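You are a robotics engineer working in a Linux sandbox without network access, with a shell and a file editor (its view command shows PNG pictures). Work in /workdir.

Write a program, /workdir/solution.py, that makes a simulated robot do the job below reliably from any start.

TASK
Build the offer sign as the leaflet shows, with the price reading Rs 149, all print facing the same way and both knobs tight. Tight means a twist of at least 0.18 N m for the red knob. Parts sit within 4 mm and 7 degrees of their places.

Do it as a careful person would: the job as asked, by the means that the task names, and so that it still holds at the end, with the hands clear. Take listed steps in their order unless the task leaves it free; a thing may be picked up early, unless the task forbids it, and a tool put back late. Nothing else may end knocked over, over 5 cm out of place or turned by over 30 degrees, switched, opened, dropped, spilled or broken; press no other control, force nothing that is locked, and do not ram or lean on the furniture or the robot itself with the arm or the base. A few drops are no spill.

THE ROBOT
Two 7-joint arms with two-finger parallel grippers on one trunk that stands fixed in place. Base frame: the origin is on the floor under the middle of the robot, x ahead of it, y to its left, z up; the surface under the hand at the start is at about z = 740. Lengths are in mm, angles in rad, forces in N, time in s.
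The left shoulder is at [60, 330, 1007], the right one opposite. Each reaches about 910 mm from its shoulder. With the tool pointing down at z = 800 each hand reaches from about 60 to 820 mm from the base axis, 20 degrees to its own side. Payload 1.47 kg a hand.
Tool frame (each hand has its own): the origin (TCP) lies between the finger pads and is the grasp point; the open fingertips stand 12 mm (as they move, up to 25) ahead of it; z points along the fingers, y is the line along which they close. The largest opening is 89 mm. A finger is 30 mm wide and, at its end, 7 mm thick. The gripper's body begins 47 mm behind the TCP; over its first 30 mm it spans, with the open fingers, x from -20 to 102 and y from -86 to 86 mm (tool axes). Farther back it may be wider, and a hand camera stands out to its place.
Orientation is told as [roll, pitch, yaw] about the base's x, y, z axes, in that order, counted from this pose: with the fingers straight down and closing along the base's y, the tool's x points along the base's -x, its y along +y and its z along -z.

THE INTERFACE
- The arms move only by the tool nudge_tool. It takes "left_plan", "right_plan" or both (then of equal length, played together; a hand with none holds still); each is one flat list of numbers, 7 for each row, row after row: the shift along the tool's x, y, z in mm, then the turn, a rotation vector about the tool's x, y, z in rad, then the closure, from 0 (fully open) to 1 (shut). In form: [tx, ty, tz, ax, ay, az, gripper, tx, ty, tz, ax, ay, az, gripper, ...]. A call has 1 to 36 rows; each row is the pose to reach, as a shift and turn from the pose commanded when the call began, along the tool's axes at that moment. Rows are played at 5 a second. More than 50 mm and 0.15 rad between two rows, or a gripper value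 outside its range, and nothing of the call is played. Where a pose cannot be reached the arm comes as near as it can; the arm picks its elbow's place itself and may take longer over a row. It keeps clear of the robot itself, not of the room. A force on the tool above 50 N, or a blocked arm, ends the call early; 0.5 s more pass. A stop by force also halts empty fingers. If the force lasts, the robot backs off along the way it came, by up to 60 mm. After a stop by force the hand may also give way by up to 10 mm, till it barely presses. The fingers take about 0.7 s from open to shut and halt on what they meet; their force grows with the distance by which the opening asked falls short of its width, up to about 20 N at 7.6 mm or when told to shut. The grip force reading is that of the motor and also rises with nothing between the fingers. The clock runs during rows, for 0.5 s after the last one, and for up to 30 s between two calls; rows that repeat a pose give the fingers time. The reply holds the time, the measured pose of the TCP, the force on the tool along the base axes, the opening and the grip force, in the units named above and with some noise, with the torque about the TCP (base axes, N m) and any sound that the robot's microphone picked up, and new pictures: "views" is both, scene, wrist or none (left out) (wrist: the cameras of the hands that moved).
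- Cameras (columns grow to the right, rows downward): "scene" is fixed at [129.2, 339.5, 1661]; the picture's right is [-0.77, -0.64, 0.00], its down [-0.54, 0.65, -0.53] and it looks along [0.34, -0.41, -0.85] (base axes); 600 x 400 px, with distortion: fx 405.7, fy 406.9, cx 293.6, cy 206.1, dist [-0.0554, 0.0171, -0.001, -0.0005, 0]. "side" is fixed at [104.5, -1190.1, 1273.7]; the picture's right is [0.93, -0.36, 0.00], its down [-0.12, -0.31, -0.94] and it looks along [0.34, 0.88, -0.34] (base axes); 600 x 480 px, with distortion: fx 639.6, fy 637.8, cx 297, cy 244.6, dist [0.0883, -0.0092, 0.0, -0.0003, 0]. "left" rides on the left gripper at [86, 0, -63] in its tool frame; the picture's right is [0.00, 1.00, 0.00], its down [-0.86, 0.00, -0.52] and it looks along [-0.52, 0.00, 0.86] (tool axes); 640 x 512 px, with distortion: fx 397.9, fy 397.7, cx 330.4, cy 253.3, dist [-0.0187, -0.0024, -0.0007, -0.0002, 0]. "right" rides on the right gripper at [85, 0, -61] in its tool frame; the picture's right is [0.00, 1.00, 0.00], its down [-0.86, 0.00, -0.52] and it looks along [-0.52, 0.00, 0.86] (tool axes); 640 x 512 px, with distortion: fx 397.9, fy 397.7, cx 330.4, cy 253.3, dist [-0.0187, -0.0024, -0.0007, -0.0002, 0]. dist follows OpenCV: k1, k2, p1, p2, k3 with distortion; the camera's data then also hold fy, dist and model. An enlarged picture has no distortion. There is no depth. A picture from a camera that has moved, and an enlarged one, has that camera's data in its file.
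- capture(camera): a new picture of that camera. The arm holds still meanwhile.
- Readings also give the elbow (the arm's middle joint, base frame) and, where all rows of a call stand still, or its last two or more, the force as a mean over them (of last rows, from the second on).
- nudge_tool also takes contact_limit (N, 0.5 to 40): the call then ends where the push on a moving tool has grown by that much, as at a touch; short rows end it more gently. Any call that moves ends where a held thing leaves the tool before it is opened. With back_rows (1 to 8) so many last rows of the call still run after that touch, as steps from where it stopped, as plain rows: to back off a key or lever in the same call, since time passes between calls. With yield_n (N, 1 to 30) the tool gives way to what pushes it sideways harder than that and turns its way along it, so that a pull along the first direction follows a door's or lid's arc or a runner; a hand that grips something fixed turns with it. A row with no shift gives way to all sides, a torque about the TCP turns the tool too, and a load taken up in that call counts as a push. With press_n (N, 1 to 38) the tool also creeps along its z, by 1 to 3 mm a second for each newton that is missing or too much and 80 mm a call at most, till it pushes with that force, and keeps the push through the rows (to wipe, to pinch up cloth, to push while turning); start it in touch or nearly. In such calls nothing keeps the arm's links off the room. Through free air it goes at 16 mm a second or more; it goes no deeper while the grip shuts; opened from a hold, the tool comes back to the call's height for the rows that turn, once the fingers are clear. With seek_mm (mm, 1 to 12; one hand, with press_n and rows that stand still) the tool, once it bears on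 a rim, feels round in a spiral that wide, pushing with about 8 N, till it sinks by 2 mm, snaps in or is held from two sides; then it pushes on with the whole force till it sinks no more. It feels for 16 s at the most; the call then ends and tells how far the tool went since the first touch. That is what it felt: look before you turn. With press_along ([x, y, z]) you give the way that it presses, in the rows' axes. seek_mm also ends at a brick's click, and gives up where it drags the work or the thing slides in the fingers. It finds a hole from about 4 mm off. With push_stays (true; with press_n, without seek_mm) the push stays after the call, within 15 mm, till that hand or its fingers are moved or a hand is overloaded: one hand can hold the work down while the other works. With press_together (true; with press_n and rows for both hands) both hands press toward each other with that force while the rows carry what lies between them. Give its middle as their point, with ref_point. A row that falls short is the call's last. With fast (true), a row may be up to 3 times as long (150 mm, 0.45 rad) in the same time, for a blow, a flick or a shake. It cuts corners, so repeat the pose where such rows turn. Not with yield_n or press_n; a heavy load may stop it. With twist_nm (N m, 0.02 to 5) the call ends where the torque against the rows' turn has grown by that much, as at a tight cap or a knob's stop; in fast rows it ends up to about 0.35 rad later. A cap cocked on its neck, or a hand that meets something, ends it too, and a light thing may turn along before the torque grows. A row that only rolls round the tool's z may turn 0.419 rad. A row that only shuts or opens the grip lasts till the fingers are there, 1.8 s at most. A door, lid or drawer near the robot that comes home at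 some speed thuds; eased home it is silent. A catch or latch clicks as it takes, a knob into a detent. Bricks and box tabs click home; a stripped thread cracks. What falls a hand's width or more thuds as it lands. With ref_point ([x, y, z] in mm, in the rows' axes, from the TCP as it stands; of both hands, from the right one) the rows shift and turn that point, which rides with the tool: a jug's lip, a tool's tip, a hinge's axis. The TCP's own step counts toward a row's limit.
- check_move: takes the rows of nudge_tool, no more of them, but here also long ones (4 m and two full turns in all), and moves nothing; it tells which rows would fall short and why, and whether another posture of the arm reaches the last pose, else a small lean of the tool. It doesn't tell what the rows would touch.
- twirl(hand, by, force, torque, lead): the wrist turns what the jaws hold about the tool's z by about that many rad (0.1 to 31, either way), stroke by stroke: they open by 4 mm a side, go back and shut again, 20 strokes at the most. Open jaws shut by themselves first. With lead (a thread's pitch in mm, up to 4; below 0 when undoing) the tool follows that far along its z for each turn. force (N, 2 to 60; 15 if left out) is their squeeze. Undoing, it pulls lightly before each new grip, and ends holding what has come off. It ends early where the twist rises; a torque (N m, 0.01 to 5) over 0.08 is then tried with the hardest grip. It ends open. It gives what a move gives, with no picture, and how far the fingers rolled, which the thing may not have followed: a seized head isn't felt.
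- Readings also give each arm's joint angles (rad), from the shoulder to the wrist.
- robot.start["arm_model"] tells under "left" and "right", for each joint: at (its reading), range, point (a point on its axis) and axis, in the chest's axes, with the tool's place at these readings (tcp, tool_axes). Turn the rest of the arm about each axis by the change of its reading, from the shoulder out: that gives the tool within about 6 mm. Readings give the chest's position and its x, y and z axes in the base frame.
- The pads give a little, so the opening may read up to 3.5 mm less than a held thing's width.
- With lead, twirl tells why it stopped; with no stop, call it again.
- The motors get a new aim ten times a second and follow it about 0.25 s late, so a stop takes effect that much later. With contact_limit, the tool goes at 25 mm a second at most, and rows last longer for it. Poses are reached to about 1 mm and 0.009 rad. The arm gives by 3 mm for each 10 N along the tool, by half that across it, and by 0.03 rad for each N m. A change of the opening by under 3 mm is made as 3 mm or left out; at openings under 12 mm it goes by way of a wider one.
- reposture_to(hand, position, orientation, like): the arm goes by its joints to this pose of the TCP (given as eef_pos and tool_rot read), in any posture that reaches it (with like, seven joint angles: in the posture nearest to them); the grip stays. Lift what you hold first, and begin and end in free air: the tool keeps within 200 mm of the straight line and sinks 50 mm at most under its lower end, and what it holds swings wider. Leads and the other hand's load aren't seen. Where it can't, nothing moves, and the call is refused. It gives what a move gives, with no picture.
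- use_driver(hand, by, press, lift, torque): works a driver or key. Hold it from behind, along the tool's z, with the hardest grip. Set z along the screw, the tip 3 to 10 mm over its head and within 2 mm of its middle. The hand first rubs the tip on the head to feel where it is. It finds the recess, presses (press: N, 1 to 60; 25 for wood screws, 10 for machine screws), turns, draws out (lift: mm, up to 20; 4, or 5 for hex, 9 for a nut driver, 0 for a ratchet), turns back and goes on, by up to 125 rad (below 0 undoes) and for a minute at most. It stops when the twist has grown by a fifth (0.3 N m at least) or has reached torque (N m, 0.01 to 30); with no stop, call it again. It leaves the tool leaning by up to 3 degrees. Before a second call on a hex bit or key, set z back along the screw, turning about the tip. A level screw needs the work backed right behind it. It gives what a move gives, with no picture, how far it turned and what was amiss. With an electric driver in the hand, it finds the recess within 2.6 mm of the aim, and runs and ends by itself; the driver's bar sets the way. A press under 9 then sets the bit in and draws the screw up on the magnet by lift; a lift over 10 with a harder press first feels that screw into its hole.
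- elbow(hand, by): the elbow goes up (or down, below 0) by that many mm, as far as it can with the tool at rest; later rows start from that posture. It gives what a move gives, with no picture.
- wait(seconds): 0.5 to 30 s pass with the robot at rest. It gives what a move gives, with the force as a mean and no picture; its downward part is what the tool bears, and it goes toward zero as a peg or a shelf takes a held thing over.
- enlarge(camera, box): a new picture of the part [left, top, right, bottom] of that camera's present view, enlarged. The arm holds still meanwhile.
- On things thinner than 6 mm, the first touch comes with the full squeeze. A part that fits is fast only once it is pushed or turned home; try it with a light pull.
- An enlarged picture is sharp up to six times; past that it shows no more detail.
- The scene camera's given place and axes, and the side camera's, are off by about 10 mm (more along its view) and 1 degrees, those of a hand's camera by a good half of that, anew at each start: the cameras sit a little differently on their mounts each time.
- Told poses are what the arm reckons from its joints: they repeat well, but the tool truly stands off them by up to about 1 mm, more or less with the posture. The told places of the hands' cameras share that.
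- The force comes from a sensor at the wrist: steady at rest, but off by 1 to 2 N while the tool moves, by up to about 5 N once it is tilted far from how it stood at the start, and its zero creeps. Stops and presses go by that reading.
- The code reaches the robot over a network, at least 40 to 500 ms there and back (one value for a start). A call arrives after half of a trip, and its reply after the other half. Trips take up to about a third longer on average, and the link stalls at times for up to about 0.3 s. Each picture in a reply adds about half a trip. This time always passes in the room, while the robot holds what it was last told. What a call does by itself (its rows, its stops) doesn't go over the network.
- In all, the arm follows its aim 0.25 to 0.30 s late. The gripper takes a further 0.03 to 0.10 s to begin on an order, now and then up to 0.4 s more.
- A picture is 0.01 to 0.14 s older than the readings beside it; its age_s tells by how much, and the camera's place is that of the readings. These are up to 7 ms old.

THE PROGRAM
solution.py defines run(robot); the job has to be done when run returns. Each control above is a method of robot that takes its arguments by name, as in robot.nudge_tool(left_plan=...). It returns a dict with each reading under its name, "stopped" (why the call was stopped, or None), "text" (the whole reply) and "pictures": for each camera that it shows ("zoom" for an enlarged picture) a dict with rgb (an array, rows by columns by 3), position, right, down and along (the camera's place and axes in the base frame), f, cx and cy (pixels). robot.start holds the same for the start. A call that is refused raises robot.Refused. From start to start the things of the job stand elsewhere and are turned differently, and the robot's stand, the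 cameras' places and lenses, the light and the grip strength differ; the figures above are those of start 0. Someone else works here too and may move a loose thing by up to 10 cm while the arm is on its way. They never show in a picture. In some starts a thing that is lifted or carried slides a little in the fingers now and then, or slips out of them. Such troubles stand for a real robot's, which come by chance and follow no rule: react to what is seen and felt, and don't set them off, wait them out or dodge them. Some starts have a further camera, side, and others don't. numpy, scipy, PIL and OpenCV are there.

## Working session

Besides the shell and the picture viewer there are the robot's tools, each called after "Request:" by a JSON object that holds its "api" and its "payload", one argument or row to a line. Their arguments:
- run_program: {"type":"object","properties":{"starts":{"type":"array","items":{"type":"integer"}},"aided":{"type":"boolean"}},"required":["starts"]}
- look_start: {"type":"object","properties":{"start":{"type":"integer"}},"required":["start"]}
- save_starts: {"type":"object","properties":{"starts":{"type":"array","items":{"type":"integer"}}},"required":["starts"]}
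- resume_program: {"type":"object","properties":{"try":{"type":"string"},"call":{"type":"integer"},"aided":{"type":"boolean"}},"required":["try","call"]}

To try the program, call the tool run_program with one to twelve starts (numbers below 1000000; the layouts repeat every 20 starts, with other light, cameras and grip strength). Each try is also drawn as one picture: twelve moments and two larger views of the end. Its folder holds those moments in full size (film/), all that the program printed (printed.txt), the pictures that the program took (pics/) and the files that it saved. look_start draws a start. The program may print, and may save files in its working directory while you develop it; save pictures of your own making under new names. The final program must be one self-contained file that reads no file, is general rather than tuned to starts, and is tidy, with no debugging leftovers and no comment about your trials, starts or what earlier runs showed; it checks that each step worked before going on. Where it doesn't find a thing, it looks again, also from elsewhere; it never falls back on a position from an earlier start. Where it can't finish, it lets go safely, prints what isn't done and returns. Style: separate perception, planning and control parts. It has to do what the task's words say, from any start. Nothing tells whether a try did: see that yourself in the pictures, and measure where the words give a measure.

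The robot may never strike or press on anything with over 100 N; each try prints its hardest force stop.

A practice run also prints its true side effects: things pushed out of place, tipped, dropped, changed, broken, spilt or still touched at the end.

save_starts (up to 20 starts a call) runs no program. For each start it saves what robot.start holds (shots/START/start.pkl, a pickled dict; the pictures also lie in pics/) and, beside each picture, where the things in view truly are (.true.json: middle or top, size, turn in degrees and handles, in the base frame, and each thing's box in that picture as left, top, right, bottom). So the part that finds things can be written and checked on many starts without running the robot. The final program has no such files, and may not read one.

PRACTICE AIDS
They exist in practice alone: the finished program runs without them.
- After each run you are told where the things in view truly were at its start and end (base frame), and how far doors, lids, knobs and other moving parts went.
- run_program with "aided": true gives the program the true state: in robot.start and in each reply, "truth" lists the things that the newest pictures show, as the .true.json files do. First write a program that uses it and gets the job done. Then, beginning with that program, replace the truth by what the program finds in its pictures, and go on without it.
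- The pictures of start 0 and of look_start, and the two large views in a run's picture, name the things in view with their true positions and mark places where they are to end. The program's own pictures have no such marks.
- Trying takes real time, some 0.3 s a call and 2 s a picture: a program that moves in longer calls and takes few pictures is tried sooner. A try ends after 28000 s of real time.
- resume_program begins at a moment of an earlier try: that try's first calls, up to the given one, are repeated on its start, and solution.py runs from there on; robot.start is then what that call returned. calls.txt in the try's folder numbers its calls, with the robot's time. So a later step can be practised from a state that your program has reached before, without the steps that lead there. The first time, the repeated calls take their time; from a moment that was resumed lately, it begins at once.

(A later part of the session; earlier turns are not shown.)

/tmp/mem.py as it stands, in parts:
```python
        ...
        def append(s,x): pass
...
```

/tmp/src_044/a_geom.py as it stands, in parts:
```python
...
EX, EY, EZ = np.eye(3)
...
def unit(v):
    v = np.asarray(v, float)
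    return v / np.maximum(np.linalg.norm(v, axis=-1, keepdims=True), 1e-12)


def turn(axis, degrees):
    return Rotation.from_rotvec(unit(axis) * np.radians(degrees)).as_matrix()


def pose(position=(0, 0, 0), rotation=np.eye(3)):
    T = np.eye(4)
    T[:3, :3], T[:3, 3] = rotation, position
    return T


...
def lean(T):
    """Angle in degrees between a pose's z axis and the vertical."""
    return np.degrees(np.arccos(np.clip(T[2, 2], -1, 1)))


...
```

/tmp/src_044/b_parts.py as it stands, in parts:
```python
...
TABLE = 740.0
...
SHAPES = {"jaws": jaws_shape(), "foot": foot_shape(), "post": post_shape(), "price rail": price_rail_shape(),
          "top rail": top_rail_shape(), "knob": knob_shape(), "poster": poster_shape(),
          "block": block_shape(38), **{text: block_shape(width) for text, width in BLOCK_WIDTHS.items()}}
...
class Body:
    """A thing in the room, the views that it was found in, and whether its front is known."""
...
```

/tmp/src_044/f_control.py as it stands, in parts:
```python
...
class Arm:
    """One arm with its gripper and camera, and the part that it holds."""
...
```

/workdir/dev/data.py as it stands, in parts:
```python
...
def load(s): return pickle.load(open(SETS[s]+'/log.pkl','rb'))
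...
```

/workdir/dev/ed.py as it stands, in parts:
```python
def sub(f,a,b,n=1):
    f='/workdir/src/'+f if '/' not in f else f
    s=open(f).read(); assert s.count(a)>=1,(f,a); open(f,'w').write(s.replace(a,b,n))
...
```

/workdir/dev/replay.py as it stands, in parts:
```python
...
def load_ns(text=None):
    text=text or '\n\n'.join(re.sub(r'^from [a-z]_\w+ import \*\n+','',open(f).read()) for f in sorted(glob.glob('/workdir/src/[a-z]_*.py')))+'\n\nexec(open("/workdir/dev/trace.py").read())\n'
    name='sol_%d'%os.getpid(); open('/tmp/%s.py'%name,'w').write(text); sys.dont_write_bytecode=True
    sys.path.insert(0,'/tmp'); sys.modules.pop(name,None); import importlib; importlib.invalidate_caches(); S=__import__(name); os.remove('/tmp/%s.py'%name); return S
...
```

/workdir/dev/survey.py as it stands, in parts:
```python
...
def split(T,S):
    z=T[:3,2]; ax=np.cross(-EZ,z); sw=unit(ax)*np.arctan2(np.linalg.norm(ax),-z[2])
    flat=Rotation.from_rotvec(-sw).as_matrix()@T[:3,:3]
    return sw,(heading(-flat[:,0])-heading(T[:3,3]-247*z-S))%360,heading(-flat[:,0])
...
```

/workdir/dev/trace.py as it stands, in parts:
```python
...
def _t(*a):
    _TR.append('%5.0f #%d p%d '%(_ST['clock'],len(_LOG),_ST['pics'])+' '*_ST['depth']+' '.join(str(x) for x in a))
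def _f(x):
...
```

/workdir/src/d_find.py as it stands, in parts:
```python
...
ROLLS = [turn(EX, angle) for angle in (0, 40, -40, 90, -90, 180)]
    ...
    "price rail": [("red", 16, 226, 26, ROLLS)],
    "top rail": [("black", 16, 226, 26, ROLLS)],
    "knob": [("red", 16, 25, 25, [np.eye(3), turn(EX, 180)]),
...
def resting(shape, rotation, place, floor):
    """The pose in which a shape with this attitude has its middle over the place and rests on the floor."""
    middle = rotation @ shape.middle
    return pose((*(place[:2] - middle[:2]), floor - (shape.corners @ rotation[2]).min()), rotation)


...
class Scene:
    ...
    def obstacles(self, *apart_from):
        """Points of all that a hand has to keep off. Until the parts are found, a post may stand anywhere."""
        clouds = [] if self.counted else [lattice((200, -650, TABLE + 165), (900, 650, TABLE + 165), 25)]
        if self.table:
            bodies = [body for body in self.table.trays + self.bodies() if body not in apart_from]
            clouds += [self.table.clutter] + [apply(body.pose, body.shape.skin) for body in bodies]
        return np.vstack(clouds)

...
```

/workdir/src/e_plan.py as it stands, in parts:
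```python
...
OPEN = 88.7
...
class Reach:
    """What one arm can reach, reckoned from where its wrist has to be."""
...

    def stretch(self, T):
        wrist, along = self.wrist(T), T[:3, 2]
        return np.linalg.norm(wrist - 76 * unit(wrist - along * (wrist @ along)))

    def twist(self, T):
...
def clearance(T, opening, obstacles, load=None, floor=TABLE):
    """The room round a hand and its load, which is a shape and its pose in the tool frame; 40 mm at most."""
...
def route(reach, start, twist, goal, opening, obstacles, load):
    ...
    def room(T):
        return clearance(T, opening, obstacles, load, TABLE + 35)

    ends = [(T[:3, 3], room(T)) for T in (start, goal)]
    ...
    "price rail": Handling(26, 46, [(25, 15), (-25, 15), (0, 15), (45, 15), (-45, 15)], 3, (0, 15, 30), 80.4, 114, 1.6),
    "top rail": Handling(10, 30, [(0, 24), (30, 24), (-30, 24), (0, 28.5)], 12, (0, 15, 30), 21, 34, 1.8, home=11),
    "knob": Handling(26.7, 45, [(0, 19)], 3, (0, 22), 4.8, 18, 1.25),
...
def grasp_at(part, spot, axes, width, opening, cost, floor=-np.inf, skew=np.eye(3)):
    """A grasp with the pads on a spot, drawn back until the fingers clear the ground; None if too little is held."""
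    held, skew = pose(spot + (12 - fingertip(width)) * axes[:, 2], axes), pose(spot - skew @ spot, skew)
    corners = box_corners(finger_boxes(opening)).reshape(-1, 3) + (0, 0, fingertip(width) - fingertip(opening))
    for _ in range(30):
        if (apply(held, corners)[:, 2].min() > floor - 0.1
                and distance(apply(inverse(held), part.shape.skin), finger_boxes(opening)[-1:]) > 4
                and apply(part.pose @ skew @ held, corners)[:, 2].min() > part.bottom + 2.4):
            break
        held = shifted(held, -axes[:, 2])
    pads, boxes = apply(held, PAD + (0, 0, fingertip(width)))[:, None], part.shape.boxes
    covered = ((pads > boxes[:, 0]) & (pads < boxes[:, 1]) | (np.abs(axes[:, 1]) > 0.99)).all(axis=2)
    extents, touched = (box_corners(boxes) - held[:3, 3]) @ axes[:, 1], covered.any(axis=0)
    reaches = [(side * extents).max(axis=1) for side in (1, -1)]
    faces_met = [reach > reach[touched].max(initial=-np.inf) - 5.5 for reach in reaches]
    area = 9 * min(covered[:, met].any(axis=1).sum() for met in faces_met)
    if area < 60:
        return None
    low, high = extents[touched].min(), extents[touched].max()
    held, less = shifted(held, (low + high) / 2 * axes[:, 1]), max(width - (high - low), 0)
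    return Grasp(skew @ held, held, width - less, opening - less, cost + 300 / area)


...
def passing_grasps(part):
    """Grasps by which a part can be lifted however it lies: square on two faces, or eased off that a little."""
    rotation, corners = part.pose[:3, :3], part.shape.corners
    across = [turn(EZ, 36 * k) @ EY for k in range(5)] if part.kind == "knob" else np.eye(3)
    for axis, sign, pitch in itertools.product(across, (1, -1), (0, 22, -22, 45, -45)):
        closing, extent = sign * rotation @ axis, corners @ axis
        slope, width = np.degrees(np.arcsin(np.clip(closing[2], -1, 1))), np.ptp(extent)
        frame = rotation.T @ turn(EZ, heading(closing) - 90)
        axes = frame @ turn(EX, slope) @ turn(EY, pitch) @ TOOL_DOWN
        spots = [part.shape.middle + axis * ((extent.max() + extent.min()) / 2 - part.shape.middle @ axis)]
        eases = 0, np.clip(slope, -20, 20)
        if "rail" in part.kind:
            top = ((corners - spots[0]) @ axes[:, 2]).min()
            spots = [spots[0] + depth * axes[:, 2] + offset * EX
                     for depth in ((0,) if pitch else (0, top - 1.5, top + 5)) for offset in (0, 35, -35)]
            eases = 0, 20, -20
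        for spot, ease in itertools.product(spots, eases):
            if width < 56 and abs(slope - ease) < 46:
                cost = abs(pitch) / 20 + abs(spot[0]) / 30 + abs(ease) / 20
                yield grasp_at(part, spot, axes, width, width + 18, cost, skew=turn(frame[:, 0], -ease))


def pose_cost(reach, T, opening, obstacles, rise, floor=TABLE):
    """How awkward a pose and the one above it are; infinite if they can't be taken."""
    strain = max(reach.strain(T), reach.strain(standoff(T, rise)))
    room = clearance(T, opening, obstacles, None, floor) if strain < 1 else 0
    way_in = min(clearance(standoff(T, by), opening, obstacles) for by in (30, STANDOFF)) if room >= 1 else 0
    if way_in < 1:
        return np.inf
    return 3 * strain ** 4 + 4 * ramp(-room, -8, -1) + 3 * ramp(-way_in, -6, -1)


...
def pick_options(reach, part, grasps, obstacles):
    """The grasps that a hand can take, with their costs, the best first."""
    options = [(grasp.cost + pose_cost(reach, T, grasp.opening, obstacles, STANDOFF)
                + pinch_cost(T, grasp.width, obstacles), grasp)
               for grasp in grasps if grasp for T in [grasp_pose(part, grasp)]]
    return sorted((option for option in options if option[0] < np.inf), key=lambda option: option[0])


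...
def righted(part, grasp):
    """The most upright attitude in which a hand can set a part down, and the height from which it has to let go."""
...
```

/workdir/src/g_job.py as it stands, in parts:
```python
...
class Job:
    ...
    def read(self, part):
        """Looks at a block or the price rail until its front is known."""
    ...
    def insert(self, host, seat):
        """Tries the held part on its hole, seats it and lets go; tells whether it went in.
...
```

```bash
cd /workdir && for r in runs/049_*; do echo "== ${r: -3}"; grep -E "(pick|set_down|DROP|GOT|!!|set_fingers 0 |follow top rail s.* held)" $r/trace.txt | awk '/price rail/{exit} {print}' | grep -A9 -E "pick top rail.* l([3-9][0-9]|1[0-9][0-9]) " | grep -v "^--\|DROP\|GOT" | sed -E 's/ +/ /g; s/#[0-9]+ p[0-9]+//; s/top rail//' | cut -c1-105 | head -22; done
```

```text
== 200
 190  pick @[669.6, 156.3, 750.3] y38 l114 G([0, -30, 5] a[-0.0, 1.0, -0.0] w10)
 212  = set_fingers 0 -> 10.0 21.9N
 218  follow  s0.97 held n279 d [0.1 0. 0.2] [-0.2 -0.1 0. ]
 218  set_down [438.77, -46.69, 887.0]
 230  follow  s0.90 held n277 d [ 0. -0.2 -0. ] [0.4 0. 0. ]
 258  pick @[646.7, 123.1, 753.2] y-79 l0 G([0, 0, 37] a[0.0, 0.0, -1.0] w10)
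 273  = set_fingers 0 -> 9.6 21.6N
 279  follow  s0.84 held n351 d [0.1 0. 0.1] [ 0. -0.1 0.1]
 304  pick @[647.2, 152.1, 752.8] y61 l90 G([0, 21, 13] a[-0.0, -1.0, 0.0] w26)
 324  = set_fingers 0 -> 26.0 21.5N
 330  follow  s0.83 held n336 d [0. 0.1 0.1] [-0.2 -0.1 -0.1]
 330  set_down [438.77, -46.69, 887.0]
 339  follow  s0.91 held n337 d [-0. 0. 0.1] [-0.6 -0.1 -0. ]
 377  pick @[677.4, 128.6, 756.1] y99 l92 G([0, 21, 13] a[-0.0, -1.0, 0.0] w26)
 405  !! Setback the  has moved
 451  pick @[680.8, 128.5, 750.7] y100 l114 G([0, 27, 9] a[-0.0, -0.9, 0.3] w26)
 473  = set_fingers 0 -> 11.6 21.2N
 492  !! Setback the fingers didn't close on the 
 584  pick @[692.5, 128.9, 751.8] y101 l116 G([1, 27, 1] a[-0.0, -0.9, 0.3] w10)
 610  = set_fingers 0 -> 10.8 22.0N
 617  follow  s0.68 held n150 d [-0.1 0.1 0.2] [ 0.4 -0.2 0.1]
 617  set_down [438.77, -46.69, 887.0]
== 201
 282  pick @[622.3, 508.8, 749.8] y15 l117 G([0, -31, 5] a[-0.0, 1.0, 0.0] w10)
 299  = set_fingers 0 -> 10.0 27.9N
 304  follow  s0.97 held n250 d [ 0. -0. -0.1] [ 0.3 -0. 0.2]
 304  set_down [545.98, -11.3, 887.0]
 313  follow  s0.98 held n248 d [ 0.2 -0.1 -0.2] [-0.1 0. 0. ]
 336  pick @[619.9, 503.9, 753.4] y0 l0 G([0, 0, 37] a[0.0, 0.0, -1.0] w10)
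 348  !! Setback the fingers met something at the 
 352  pick @[619.9, 504.1, 753.7] y0 l0 G([30, 0, 37] a[0.0, 0.0, -1.0] w10)
 371  !! Setback the  has moved
 380  pick @[704.7, 473.2, 753.4] y1 l0 G([0, 0, 37] a[0.0, 0.0, -1.0] w10)
 421  pick @[681.9, 492.7, 753.2] y2 l179 G([0, 0, -15] a[-0.0, -0.0, 1.0] w26)
 438  = set_fingers 0 -> 25.9 28.0N
 444  follow  s0.99 held n235 d [ 0. -0.1 0.1] [-0. 0. 0.1]
 444  set_down [545.98, -11.3, 887.0]
 456  follow  s0.94 held n237 d [-0. -0.1 0.4] [-0. -0.2 0. ]
 477  pick @[620.4, 476.3, 750.7] y179 l116 G([0, -31, 5] a[0.0, 1.0, -0.0] w10)
 492  = set_fingers 0 -> 10.0 27.9N
 499  follow  s0.93 held n269 d [ 0.1 -0.1 -0.2] [0.1 0.1 0.1]
 499  set_down [545.98, -11.3, 887.0]
 507  follow  s0.91 held n270 d [ 0. 0. -0.2] [0.1 0.1 0. ]
 530  pick @[620.7, 483.3, 753.2] y179 l0 G([0, 0, 37] a[0.0, 0.0, -1.0] w10)
 546  = set_fingers 0 -> 9.6 27.5N
== 202
 277  pick @[666.1, 38.9, 753.9] y129 l89 G([0, 21, 13] a[0.0, -1.0, 0.0] w26)
 295  = set_fingers 0 -> 25.9 22.3N
 300  follow  s0.86 held n303 d [-0. 0. 0.1] [-0.2 -0. -0.2]
 300  set_down [548.9, 52.46, 887.0]
 311  follow  s0.97 held n302 d [-0.1 -0. 0.1] [ 0.4 -0.1 -0. ]
 357  pick @[777.7, 69.4, 751.8] y39 l115 G([-45, 23, 5] a[0.4, -0.9, 0.3] w26)
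 377  = set_fingers 0 -> 28.8 22.8N
 382  follow  s0.52 held n317 d [-0.6 0.7 13.9] [-0.2 -0.4 -0.2]
 382  set_down [548.9, 52.46, 887.0]
 392  follow  s0.71 held n333 d [ 0. 0.2 -0. ] [ 0.1 0.1 -0.4]
 428  pick @[589.8, -446.5, 751.1] y22 l116 G([0, 31, 5] a[0.0, -1.0, -0.0] w10)
 446  = set_fingers 0 -> 9.9 23.0N
 452  follow  s0.95 held n255 d [ 0.6 -0.1 0.1] [-0.5 -0.1 -0. ]
 452  set_down [548.9, 52.46, 887.0]
 466  follow  s0.97 held n257 d [ 0.1 -0. 0. ] [-0.3 -0.1 0. ]
 486  pick @[585.4, -476.4, 753.3] y179 l0 G([0, 0, 37] a[0.0, 0.0, -1.0] w10)
 501  = set_fingers 0 -> 9.6 23.1N
 506  follow  s0.81 held n360 d [-0. -0.1 0.1] [-0. -0.1 -0. ]
 506  set_down [548.9, 52.46, 887.0]
== 203
 234  pick @[604.3, 48.9, 749.7] y4 l115 G([0, 31, 5] a[-0.0, -1.0, -0.0] w10)
 252  = set_fingers 0 -> 9.9 28.1N
 258  follow  s0.96 held n121 d [-0.2 -0.1 -2.3] [-0.6 0.3 0. ]
 258  set_down [502.14, -46.95, 887.0]
 270  !! Setback the right arm stopped: stopped in row 14 (right hand): the held thing left the tool; the
 296  pick @[494.3, 160.0, 752.8] y158 l0 G([0, 4, 40] a[0.0, -0.3, -0.9] w10)
 321  = set_fingers 0 -> 10.3 27.4N
 327  follow  s0.68 held n374 d [ 0.1 -0. -2.3] [-1.8 0.1 0.1]
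== 204
== 205
 243  pick @[523.7, 376.7, 751.7] y-2 l115 G([35, 30, 5] a[-0.0, -1.0, -0.0] w10)
 265  = set_fingers 0 -> 9.9 28.1N
 272  follow  s0.99 held n140 d [-0.1 0. 0.2] [ 0.4 -0.1 0.1]
 272  set_down [415.31, -35.11, 887.0]
 280  follow  s0.92 held n141 d [-0. 0.1 0.2] [ 0.2 -0.1 -0. ]
 321  pick @[513.8, 449.7, 753.6] y0 l0 G([0, 0, 37] a[0.0, 0.0, -1.0] w10)
 335  = set_fingers 0 -> 9.9 28.3N
 342  follow  s0.83 held n184 d [0.1 0. 0.2] [-0.2 -0.2 0.1]
 342  set_down [415.31, -35.11, 887.0]
== 206
 255  pick @[522.8, 188.9, 759.1] y103 l32 G([0, 0, 37] a[0.0, 0.0, -1.0] w10)
 270  = set_fingers 0 -> 10.0 23.4N
 275  follow  s0.77 held n342 d [ 0. -0. 0.3] [ 0.1 -0.2 -0. ]
 299  pick @[646.0, 462.7, 752.0] y4 l0 G([0, 0, 37] a[0.0, 0.0, -1.0] w10)
 316  = set_fingers 0 -> 9.6 23.8N
 322  follow  s0.83 held n338 d [-0. -0. -0.1] [ 0.2 -0.1 0.1]
 344  pick @[687.7, 533.2, 753.0] y167 l0 G([0, 0, 37] a[0.0, 0.0, -1.0] w10)
== 207
 252  pick @[524.8, 157.1, 750.3] y169 l114 G([-49, 34, 5] a[0.4, -0.9, -0.0] w10)
 252  !! Setback there is no clear way for the left hand
 279  !! Setback the  can't be grasped
 288  pick @[524.9, 156.7, 749.6] y169 l115 G([-49, 34, 5] a[0.4, -0.9, -0.0] w10)
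 307  = set_fingers 0 -> 10.1 28.2N
 313  follow  s0.94 held n159 d [ 0.1 -0.1 -0.2] [ 0. -0. -0.1]
 313  set_down [538.07, 1.21, 887.0]
 325  follow  s0.76 held n167 d [ 0.1 -0.1 -0.2] [ 0.1 0.1 -0. ]
 366  pick @[542.7, 531.2, 749.2] y19 l115 G([0, -30, 5] a[0.0, 1.0, -0.0] w10)
 388  = set_fingers 0 -> 10.1 27.8N
 394  follow  s0.98 held n128 d [ 0.1 -0. -0.1] [-0.1 0. 0.2]
 394  set_down [538.07, 1.21, 887.0]
 403  follow  s0.78 held n128 d [ 0.1 -0. -0.1] [0.1 0. 0.1]
 430  pick @[659.9, 530.4, 753.0] y18 l0 G([0, 0, 37] a[0.0, 0.0, -1.0] w10)
 448  = set_fingers 0 -> 9.7 28.3N
 454  follow  s0.89 held n178 d [ 0.2 -0.1 -0.1] [0.1 0. 0.1]
== 208
== 209
== 210
== 212
 360  pick @[657.8, -58.8, 750.3] y50 l118 G([0, -31, 5] a[-0.0, 1.0, 0.0] w10)
 381  = set_fingers 0 -> 10.5 21.2N
 387  follow  s0.87 held n265 d [ 0.1 0.1 -0.8] [-0.4 0.5 0.1]
 387  set_down [500.13, -71.07, 887.0]
 400  follow  s0.90 held n266 d [ 0. 0. -0.3] [-0.2 0.1 -0.1]
 427  pick @[549.9, 383.3, 753.3] y179 l0 G([0, 0, 37] a[0.0, 0.0, -1.0] w10)
 445  = set_fingers 0 -> 9.5 21.5N
 452  follow  s0.78 held n348 d [-0.1 0. 0. ] [-0.1 -0.1 -0.1]
 452  set_down [500.13, -71.07, 887.0]
```

```bash
cd /workdir && cat dev/ed.py && python - <<'E'
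import sys; sys.path.insert(0,'dev')
from ed import *
f='src/e_plan.py'
sub(f,'''    def stretch(self, T):
        wrist, along = self.wrist(T), T[:3, 2]
        return np.linalg.norm(wrist - 76 * unit(wrist - along * (wrist @ along)))
''','''    def bend(self, T):
        """Where the forearm ends, from the shoulder."""
        wrist, along = self.wrist(T), T[:3, 2]
        return wrist - 76 * unit(wrist - along * (wrist @ along))

    def stretch(self, T):
        return np.linalg.norm(self.bend(T))

    def room(self, T, obstacles):
        """The room round the forearm's thick end, which hangs low when the tool leans outward; 40 mm at most."""
        bend = self.bend(T)
        spots = self.shoulder + [bend, bend - 100 * unit(bend * (1, 1, 0)) + 30 * EZ]
        tall = obstacles[obstacles[:, 2] > spots[0, 2] - 140]
        return np.linalg.norm(tall[:, None] - spots, axis=2).min(initial=140) - 100
''')
sub(f,'''        return clearance(T, opening, obstacles, load, TABLE + 35)
''','''        return min(clearance(T, opening, obstacles, load, TABLE + 35), reach.room(T, obstacles))
''')
sub(f,'''    room = clearance(T, opening, obstacles, None, floor) if strain < 1 else 0
''','''    room = min(clearance(T, opening, obstacles, None, floor), reach.room(T, obstacles)) if strain < 1 else 0
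''')
sub(f,'''    held, skew = pose(spot + (12''','''    lost = 13 * width * Rotation.from_matrix(skew).magnitude()
    held, skew = pose(spot + (12''')
sub(f,'''    area = 9 * min(covered[:, met].any(axis=1).sum() for met in faces_met)
''','''    area = 9 * min(covered[:, met].any(axis=1).sum() for met in faces_met) - lost
''')
f='src/d_find.py'
sub(f,'''[("black", 16, 226, 26, ROLLS)]''','''[("black", 16, 226, 26, ROLLS + [turn(EX, 116), turn(EX, -116)])]''')
E
cat > /tmp/syn.py <<'E'
import sys; sys.path.insert(0,'/workdir/dev')
from replay import *
S=load_ns(); globals().update({k:v for k,v in vars(S).items() if not k.startswith('__')})
reach=Reach(np.array([60,330,1007.])); ob=np.array([[2000,0,0.]])
for kind,roll in [('top rail',90),('top rail',116),('top rail',180),('price rail',90),('price rail',180)]:
    p=Body(kind,resting(SHAPES[kind],turn(EZ,20)@turn(EX,roll),np.array([560,200.]),TABLE)); o=[]
    for c,g in pick_options(reach,p,passing_grasps(p),ob):
        r,d=righted(p,g); o.append((c-12*r[2,2]+0.3*d,c,lean(r),d,S._f(g)))
    print(kind,roll); seen=set()
    for x in sorted(o):
        k=(round(x[0],1),)
        if k not in seen and len(seen)<7: seen.add(k); print('  %.1f cost %.1f lean %.0f drop %.1f %s'%x)
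E
OMP_NUM_THREADS=1 python /tmp/syn.py
```

```text
def sub(f,a,b,n=1):
    f='/workdir/src/'+f if '/' not in f else f
    s=open(f).read(); assert s.count(a)>=1,(f,a); open(f,'w').write(s.replace(a,b,n))
def between(f,a,b,new):
    f='/workdir/src/'+f if '/' not in f else f
    s=open(f).read(); i=s.index(a); j=s.index(b,i+1) if b else len(s); open(f,'w').write(s[:i]+new+s[j:])
top rail 90
  -6.2 cost 1.1 lean 40 drop 6.4 G([0, 21, 13] a[0.0, -1.0, 0.0] w26)
  -5.2 cost 3.3 lean 40 drop 2.2 G([0, 28, 13] a[0.0, -1.0, 0.0] w26)
  -5.0 cost 2.3 lean 40 drop 6.4 G([0, 21, 13] a[0.0, -1.0, -0.0] w26)
  -4.1 cost 3.2 lean 40 drop 6.4 G([-35, 21, 13] a[0.0, -1.0, -0.0] w26)
  -4.0 cost 4.5 lean 40 drop 2.2 G([-35, 28, 13] a[0.0, -1.0, 0.0] w26)
  -3.6 cost 3.7 lean 40 drop 6.4 G([35, 21, 13] a[0.0, -1.0, -0.0] w26)
  -3.2 cost 5.4 lean 40 drop 2.2 G([-35, 28, 13] a[0.0, -1.0, -0.0] w26)
top rail 116
  -7.5 cost 1.5 lean 40 drop 0.6 G([0, 31, 5] a[-0.0, -1.0, 0.0] w10)
  -7.4 cost 1.7 lean 40 drop 0.5 G([0, 31, 5] a[-0.0, -1.0, -0.0] w10)
  -7.3 cost 1.7 lean 40 drop 0.6 G([0, 31, 5] a[-0.0, -1.0, -0.0] w10)
  -7.0 cost 2.0 lean 40 drop 0.5 G([0, 31, 5] a[-0.0, -1.0, 0.0] w10)
  -6.5 cost 2.5 lean 40 drop 0.6 G([-35, 31, 5] a[-0.0, -1.0, 0.0] w10)
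  -6.2 cost 2.8 lean 40 drop 0.6 G([35, 31, 5] a[-0.0, -1.0, 0.0] w10)
  -6.0 cost 3.1 lean 40 drop 0.5 G([-35, 31, 5] a[-0.0, -1.0, 0.0] w10)
top rail 180
  11.0 cost 0.8 lean 130 drop 8.3 G([0, 0, -15] a[0.0, 0.0, 1.0] w26)
  12.2 cost 2.0 lean 130 drop 8.3 G([0, 0, -15] a[0.0, 0.0, 1.0] w26)
  12.3 cost 0.8 lean 130 drop 12.5 G([0, 0, -8] a[0.0, 0.0, 1.0] w26)
  12.7 cost 2.4 lean 130 drop 8.3 G([0, -4, -14] a[0.0, 0.3, 0.9] w26)
  13.1 cost 2.9 lean 130 drop 8.3 G([-35, 0, -15] a[0.0, 0.0, 1.0] w26)
  13.4 cost 2.0 lean 130 drop 12.5 G([0, 0, -8] a[0.0, 0.0, 1.0] w26)
  13.5 cost 2.0 lean 130 drop 12.5 G([35, 0, -8] a[0.0, 0.0, 1.0] w26)
price rail 90
  -7.6 cost 0.8 lean 40 drop 2.5 G([0, 28, 8] a[0.0, -1.0, 0.0] w16)
  -6.6 cost 0.6 lean 40 drop 6.7 G([0, 21, 8] a[0.0, -1.0, 0.0] w16)
  -6.5 cost 2.0 lean 40 drop 2.5 G([0, 28, 8] a[0.0, -1.0, -0.0] w16)
  -6.4 cost 2.0 lean 40 drop 2.5 G([-35, 28, 8] a[0.0, -1.0, 0.0] w16)
  -5.9 cost 2.5 lean 40 drop 2.5 G([0, 27, 13] a[0.0, -0.9, -0.3] w16)
  -5.6 cost 2.9 lean 40 drop 2.5 G([-35, 28, 8] a[0.0, -1.0, -0.0] w16)
  -5.5 cost 1.7 lean 40 drop 6.7 G([0, 21, 8] a[0.0, -1.0, -0.0] w16)
price rail 180
  11.8 cost 1.5 lean 130 drop 8.6 G([0, 0, -15] a[0.0, 0.0, 1.0] w26)
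  12.9 cost 2.6 lean 130 drop 8.6 G([0, 0, -15] a[0.0, 0.0, 1.0] w26)
  13.7 cost 2.9 lean 130 drop 10.2 G([0, 0, -12] a[0.0, 0.0, 1.0] w26)
  13.8 cost 3.5 lean 130 drop 8.6 G([-35, 0, -15] a[0.0, 0.0, 1.0] w26)
  14.4 cost 4.1 lean 130 drop 8.6 G([35, 0, -15] a[0.0, 0.0, 1.0] w26)
  14.8 cost 4.0 lean 130 drop 10.2 G([0, 0, -12] a[0.0, 0.0, 1.0] w26)
  15.7 cost 4.9 lean 130 drop 10.2 G([-35, 0, -12] a[0.0, 0.0, 1.0] w26)
```

```bash
cd /workdir && python - <<'E'
import sys; sys.path.insert(0,'dev')
from ed import *
f='src/e_plan.py'
sub(f,'(0, top - 1.5, top + 5))','(0, top - 1.5, top - 5))')
E
OMP_NUM_THREADS=1 python /tmp/syn.py | awk '/rail/{n=0} n++<5'; cat dev/slips.py | head -30; OMP_NUM_THREADS=1 python dev/slips.py 36 | tail -30 | cut -c1-150
```

```text
top rail 90
  -7.4 cost 1.7 lean 40 drop 0.5 G([0, 31, 5] a[0.0, -1.0, 0.0] w10)
  -6.2 cost 2.8 lean 40 drop 0.5 G([-35, 31, 5] a[0.0, -1.0, 0.0] w10)
  -6.1 cost 2.9 lean 40 drop 0.5 G([0, 31, 5] a[0.0, -1.0, -0.0] w10)
  -5.2 cost 3.8 lean 40 drop 0.5 G([-35, 31, 5] a[0.0, -1.0, -0.0] w10)
top rail 116
  -7.5 cost 1.5 lean 40 drop 0.6 G([0, 31, 5] a[-0.0, -1.0, 0.0] w10)
  -7.4 cost 1.7 lean 40 drop 0.5 G([0, 31, 5] a[-0.0, -1.0, -0.0] w10)
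  -7.3 cost 1.7 lean 40 drop 0.6 G([0, 31, 5] a[-0.0, -1.0, -0.0] w10)
  -7.0 cost 2.0 lean 40 drop 0.5 G([0, 31, 5] a[-0.0, -1.0, 0.0] w10)
top rail 180
  11.0 cost 0.8 lean 130 drop 8.3 G([0, 0, -15] a[0.0, 0.0, 1.0] w26)
  11.2 cost 1.7 lean 130 drop 6.1 G([0, 0, -18] a[0.0, 0.0, 1.0] w26)
  12.2 cost 2.0 lean 130 drop 8.3 G([0, 0, -15] a[0.0, 0.0, 1.0] w26)
  12.4 cost 2.8 lean 130 drop 6.1 G([0, 0, -18] a[0.0, 0.0, 1.0] w26)
price rail 90
  -7.6 cost 0.8 lean 40 drop 2.5 G([0, 28, 8] a[0.0, -1.0, 0.0] w16)
  -7.4 cost 1.7 lean 40 drop 0.5 G([0, 31, 8] a[0.0, -1.0, 0.0] w16)
  -6.5 cost 2.0 lean 40 drop 2.5 G([0, 28, 8] a[0.0, -1.0, -0.0] w16)
  -6.4 cost 2.0 lean 40 drop 2.5 G([-35, 28, 8] a[0.0, -1.0, 0.0] w16)
price rail 180
  11.3 cost 1.7 lean 130 drop 6.4 G([0, 0, -18] a[0.0, 0.0, 1.0] w26)
  11.8 cost 1.5 lean 130 drop 8.6 G([0, 0, -15] a[0.0, 0.0, 1.0] w26)
  12.4 cost 2.8 lean 130 drop 6.4 G([0, 0, -18] a[0.0, 0.0, 1.0] w26)
  12.5 cost 2.8 lean 130 drop 6.4 G([35, 0, -18] a[0.0, 0.0, 1.0] w26)
import re,glob,sys,collections
tot=collections.Counter()
for d in sorted(glob.glob('/workdir/runs/0[2-9]*')):
    if int(d.split('/')[-1][:3])<int(sys.argv[1]): continue
    try: L=open(d+'/trace.txt').read().split('\n')
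    except FileNotFoundError: continue
    if 'survey' not in L[0]: continue
    held=None; ev=[]; tot['runs']+=1
    for l in L:
        m=re.search(r' pick (.+?)@',l)
        if m: cand=m.group(1); held=None
        if re.search(r'= set_fingers 0 ->',l) and 'cand' in dir(): held=cand; tot['picks']+=1
        elif '= set_fingers' in l or 'confirm' in l: held=None
        m=re.search(r'follow (.+?) s([\d.]+) .* d \[(.*?)\] \[(.*?)\]',l)
        if m and m.group(1)==held:
            dd=[float(x) for x in m.group(3).split()]; r=[float(x) for x in m.group(4).split()]
            if max(map(abs,dd))>2.5 or abs(r[1])>4: ev.append('%s %s s%s x%.0f z%.0f r%.0f'%(l.split()[0],held,m.group(2),dd[0],dd[2],r[1]))
        if re.search('slipped|left the tool|leaves the tool|no longer',l) and '>>' not in l: ev.append(l.split()[0]+' OUT '+str(held))
    if ev: print(d.split('/')[-1],' | '.join(ev[:6])); tot['with']+=1
print(tot)
036_start95 832 OUT top rail
036_start96 539 9 s0.75 x1 z-4 r-2
041_start100 360 Rs s0.86 x0 z6 r-0
041_start104 335 Rs s0.87 x-1 z5 r2
041_start107 223 post s0.82 x-0 z4 r1
041_start108 516 4 s0.86 x0 z5 r1 | 562 9 s0.83 x-1 z5 r3
041_start109 549 top rail s0.73 x1 z-3 r-2
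041_start110 318 Rs s0.77 x0 z5 r0 | 381 1 s0.55 x5 z-4 r2 | 461 1 s0.50 x0 z3 r-2 | 488 1 s0.68 x-5 z4 r-2
041_start112 493 4 s0.73 x-2 z5 r2 | 547 9 s0.72 x0 z3 r-0 | 1325 OUT poster
041_start119 286 post s0.43 x3 z11 r5 | 294 post s0.58 x-1 z8 r-1 | 303 post s0.66 x1 z5 r-2 | 312 post s0.71 x0 z6 r-1 | 569 price rail s0.74 x1 z4 r
042_start110 293 Rs s1.00 x0 z6 r-0
042_start123 251 OUT post | 468 1 s0.95 x-0 z4 r1
042_start125 497 9 s0.98 x0 z5 r-0 | 576 OUT top rail
042_start131 449 4 s0.94 x0 z5 r0 | 491 9 s0.89 x0 z4 r0
042_start136 224 post s0.89 x0 z3 r1
042_start137 239 OUT post | 525 4 s0.91 x0 z4 r1
043_start141 691 top rail s0.76 x0 z3 r-0
043_start147 253 price rail s0.61 x0 z-3 r0
043_start149 242 OUT post | 878 1 s0.91 x0 z3 r-0 | 1046 top rail s0.45 x0 z3 r-0
044_start162 216 OUT post | 886 9 s0.96 x0 z4 r0
044_start169 300 price rail s0.84 x1 z3 r-4 | 650 top rail s0.66 x0 z-3 r-0
044_start171 483 4 s0.90 x0 z4 r-0 | 525 9 s0.78 x-0 z3 r1
044_start176 521 block s0.50 x0 z5 r1
044_start178 522 1 s0.48 x-0 z7 r1 | 661 4 s0.86 x0 z3 r0
044_start179 484 9 s1.00 x-0 z3 r1
049_start202 382 top rail s0.52 x-1 z14 r-0
049_start203 270 OUT top rail
049_start206 486 price rail s0.42 x-1 z3 r-6
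049_start207 577 price rail s0.61 x0 z-4 r0 | 1028 price rail s0.59 x0 z5 r0 | 1120 price rail s0.98 x-0 z10 r-0 | 1201 price rail s0.63 x0 z8 r1 | 12
Counter({'picks': 908, 'runs': 71, 'with': 31})
```

```bash
cd /workdir && for x in 036_start95:832 041_start112:1325 042_start123:251 042_start125:576 042_start137:239 043_start149:242 044_start162:216; do r=${x%:*}; t=${x#*:}; echo "== $r"; awk -v a=$((t-32)) -v b=$((t+22)) '$1>=a && $1<=b' runs/$r/trace.txt | grep -E " pick | insert |set_down|left the tool|slipped| lose " | grep -v '!! Setback the .* arm' | sed -E 's/ +/ /g; s/#[0-9]+ p[0-9]+//; s/stopped in//' | cut -c1-125; done
```

```text
== 036_start95
 832  >> nudge_tool {}  row 6 (left hand): the held thing left the tool; the commanded pose is now the measured one
 840  lose top rail@[634.7, 355.7, 821.4] y169 l0
== 041_start112
 1325  >> nudge_tool {}  row 2 (right hand): the held thing left the tool; the commanded pose is now the measured one
== 042_start123
 222  pick post@[479.1, 225.8, 824.4] y-19 l0 G([0, 0, 125] a[0.0, 0.0, -1.0] w12)
 242  insert foot@[502.0, -42.3, 757.0] y-12 l0 [100.0, 0.0, 12.0]
 251  >> nudge_tool {}  row 9 (left hand): the held thing left the tool; the commanded pose is now the measured one
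 264  pick price rail@[527.5, 356.8, 764.1] y-20 l0 G([-25, 0, 28] a[0.0, 0.0, -1.0] w26)
== 042_start125
 557  pick top rail@[445.9, 247.7, 768.5] y166 l0 G([0, 0, 37] a[0.0, 0.0, -1.0] w10)
 576  >> nudge_tool {}  row 3 (left hand): the held thing left the tool; the commanded pose is now the measured one
 580  lose top rail@[446.4, 246.7, 838.0] y166 l0
 594  pick top rail@[445.5, 245.5, 768.3] y166 l0 G([0, 0, 37] a[0.0, 0.0, -1.0] w10)
== 042_start137
 210  pick post@[493.7, 303.7, 824.6] y66 l0 G([0, 0, 125] a[0.0, 0.0, -1.0] w12)
 229  insert foot@[533.0, 55.3, 757.0] y153 l0 [100.0, 0.0, 12.0]
 239  >> nudge_tool {}  row 3 (left hand): the held thing left the tool; the commanded pose is now the measured one
 250  pick price rail@[613.5, 405.8, 763.0] y-23 l1 G([25, 0, 28] a[0.0, 0.0, -1.0] w26)
== 043_start149
 214  pick post@[462.3, 115.3, 823.1] y11 l0 G([0, 0, 125] a[0.0, 0.0, -1.0] w12)
 239  insert foot@[476.1, -68.5, 757.0] y171 l0 [-100.0, 0.0, 12.0]
 242  >> nudge_tool {}  row 6 (right hand): the held thing left the tool; the commanded pose is now the measured one
 255  lose post@[574.7, -82.4, 829.5] y171 l0
== 044_start162
 195  pick post@[500.8, 297.9, 823.4] y86 l0 G([0, 0, 125] a[0.0, 0.0, -1.0] w12)
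 212  insert foot@[544.7, 46.4, 757.0] y-56 l0 [100.0, 0.0, 12.0]
 216  >> nudge_tool {}  row 11 (left hand): the held thing left the tool; the commanded pose is now the measured one
 226  lose post@[599.5, -36.9, 829.5] y-56 l0
```

```bash
cd /workdir && rm -f dev/kinds.txt && cat > dev/inject.py <<'E'
# practice harness: during the whole job, lets a carried part fall at a random row of its first carry
_INJ={'left':None,'rnd':None}
_hold=Arm.hold; _play=Arm.play
def _hold2(self,part,grip,release):
    if _INJ['rnd'] is None:
        _INJ['rnd']=r=np.random.default_rng(int(self.readings['pictures'][self.hand]['rgb'].sum())%2**31)
        _INJ['todo']=[str(r.choice(k.split('|'))) for k in _KINDS]; print('inject',_INJ['todo'])
    _hold(self,part,grip,release); _INJ['left']=None
    if part.kind in _INJ['todo'] and lean(part.pose)<10: _INJ['left']=int(_INJ['rnd'].integers(9,26))
def _play2(self,poses,closures=None,**o):
    if self.load and _INJ['left'] is not None and not self.empty and len(poses)>1:
        if _INJ['left']<len(poses):
            n=_INJ['left']; _INJ['left']=None
            if n: 
                s=_play(self,poses[:n],None,**o)
                if s: return s
            _INJ['todo'].remove(self.load.kind); _t('DROP',_f(self.load)); print('%.0fs'%_ST['clock'],'DROP',_f(self.load))
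            part=self.load; self.load=None; _play(self,[self.aim]*4,[1-(self.opening+7)/OPEN]*4); _play(self,[self.aim],[1.0]); self.load=part
            return 'the held thing left the tool'
        _INJ['left']-=len(poses)
    return _play(self,poses,closures,**o)
Arm.hold=_hold2; Arm.play=_play2
E
cat >> dev/trace.py <<'E'
if _os.path.exists('/workdir/dev/inject.txt'):
    _KINDS=open('/workdir/dev/inject.txt').read().strip().split(','); exec(open('/workdir/dev/inject.py').read())
E
echo "post,top rail,knob|Rs|1|9|4" > dev/inject.txt; cat build.py; python build.py dev
```

```text
"""python build.py [dev]: joins src/*.py into solution.py (dev: with the tracing footer)."""
import sys,glob,re
parts=[re.sub(r'^from [a-z]_\w+ import \*\n+','',open(f).read()) for f in sorted(glob.glob('/workdir/src/[a-z]_*.py'))]
text='\n\n'.join(parts)
if 'dev' in sys.argv: text+='\n\nexec(open("/workdir/dev/trace.py").read())\n'
open('/workdir/solution.py','w').write(text)
print(len(text.split('\n')),'lines')
2419 lines
```

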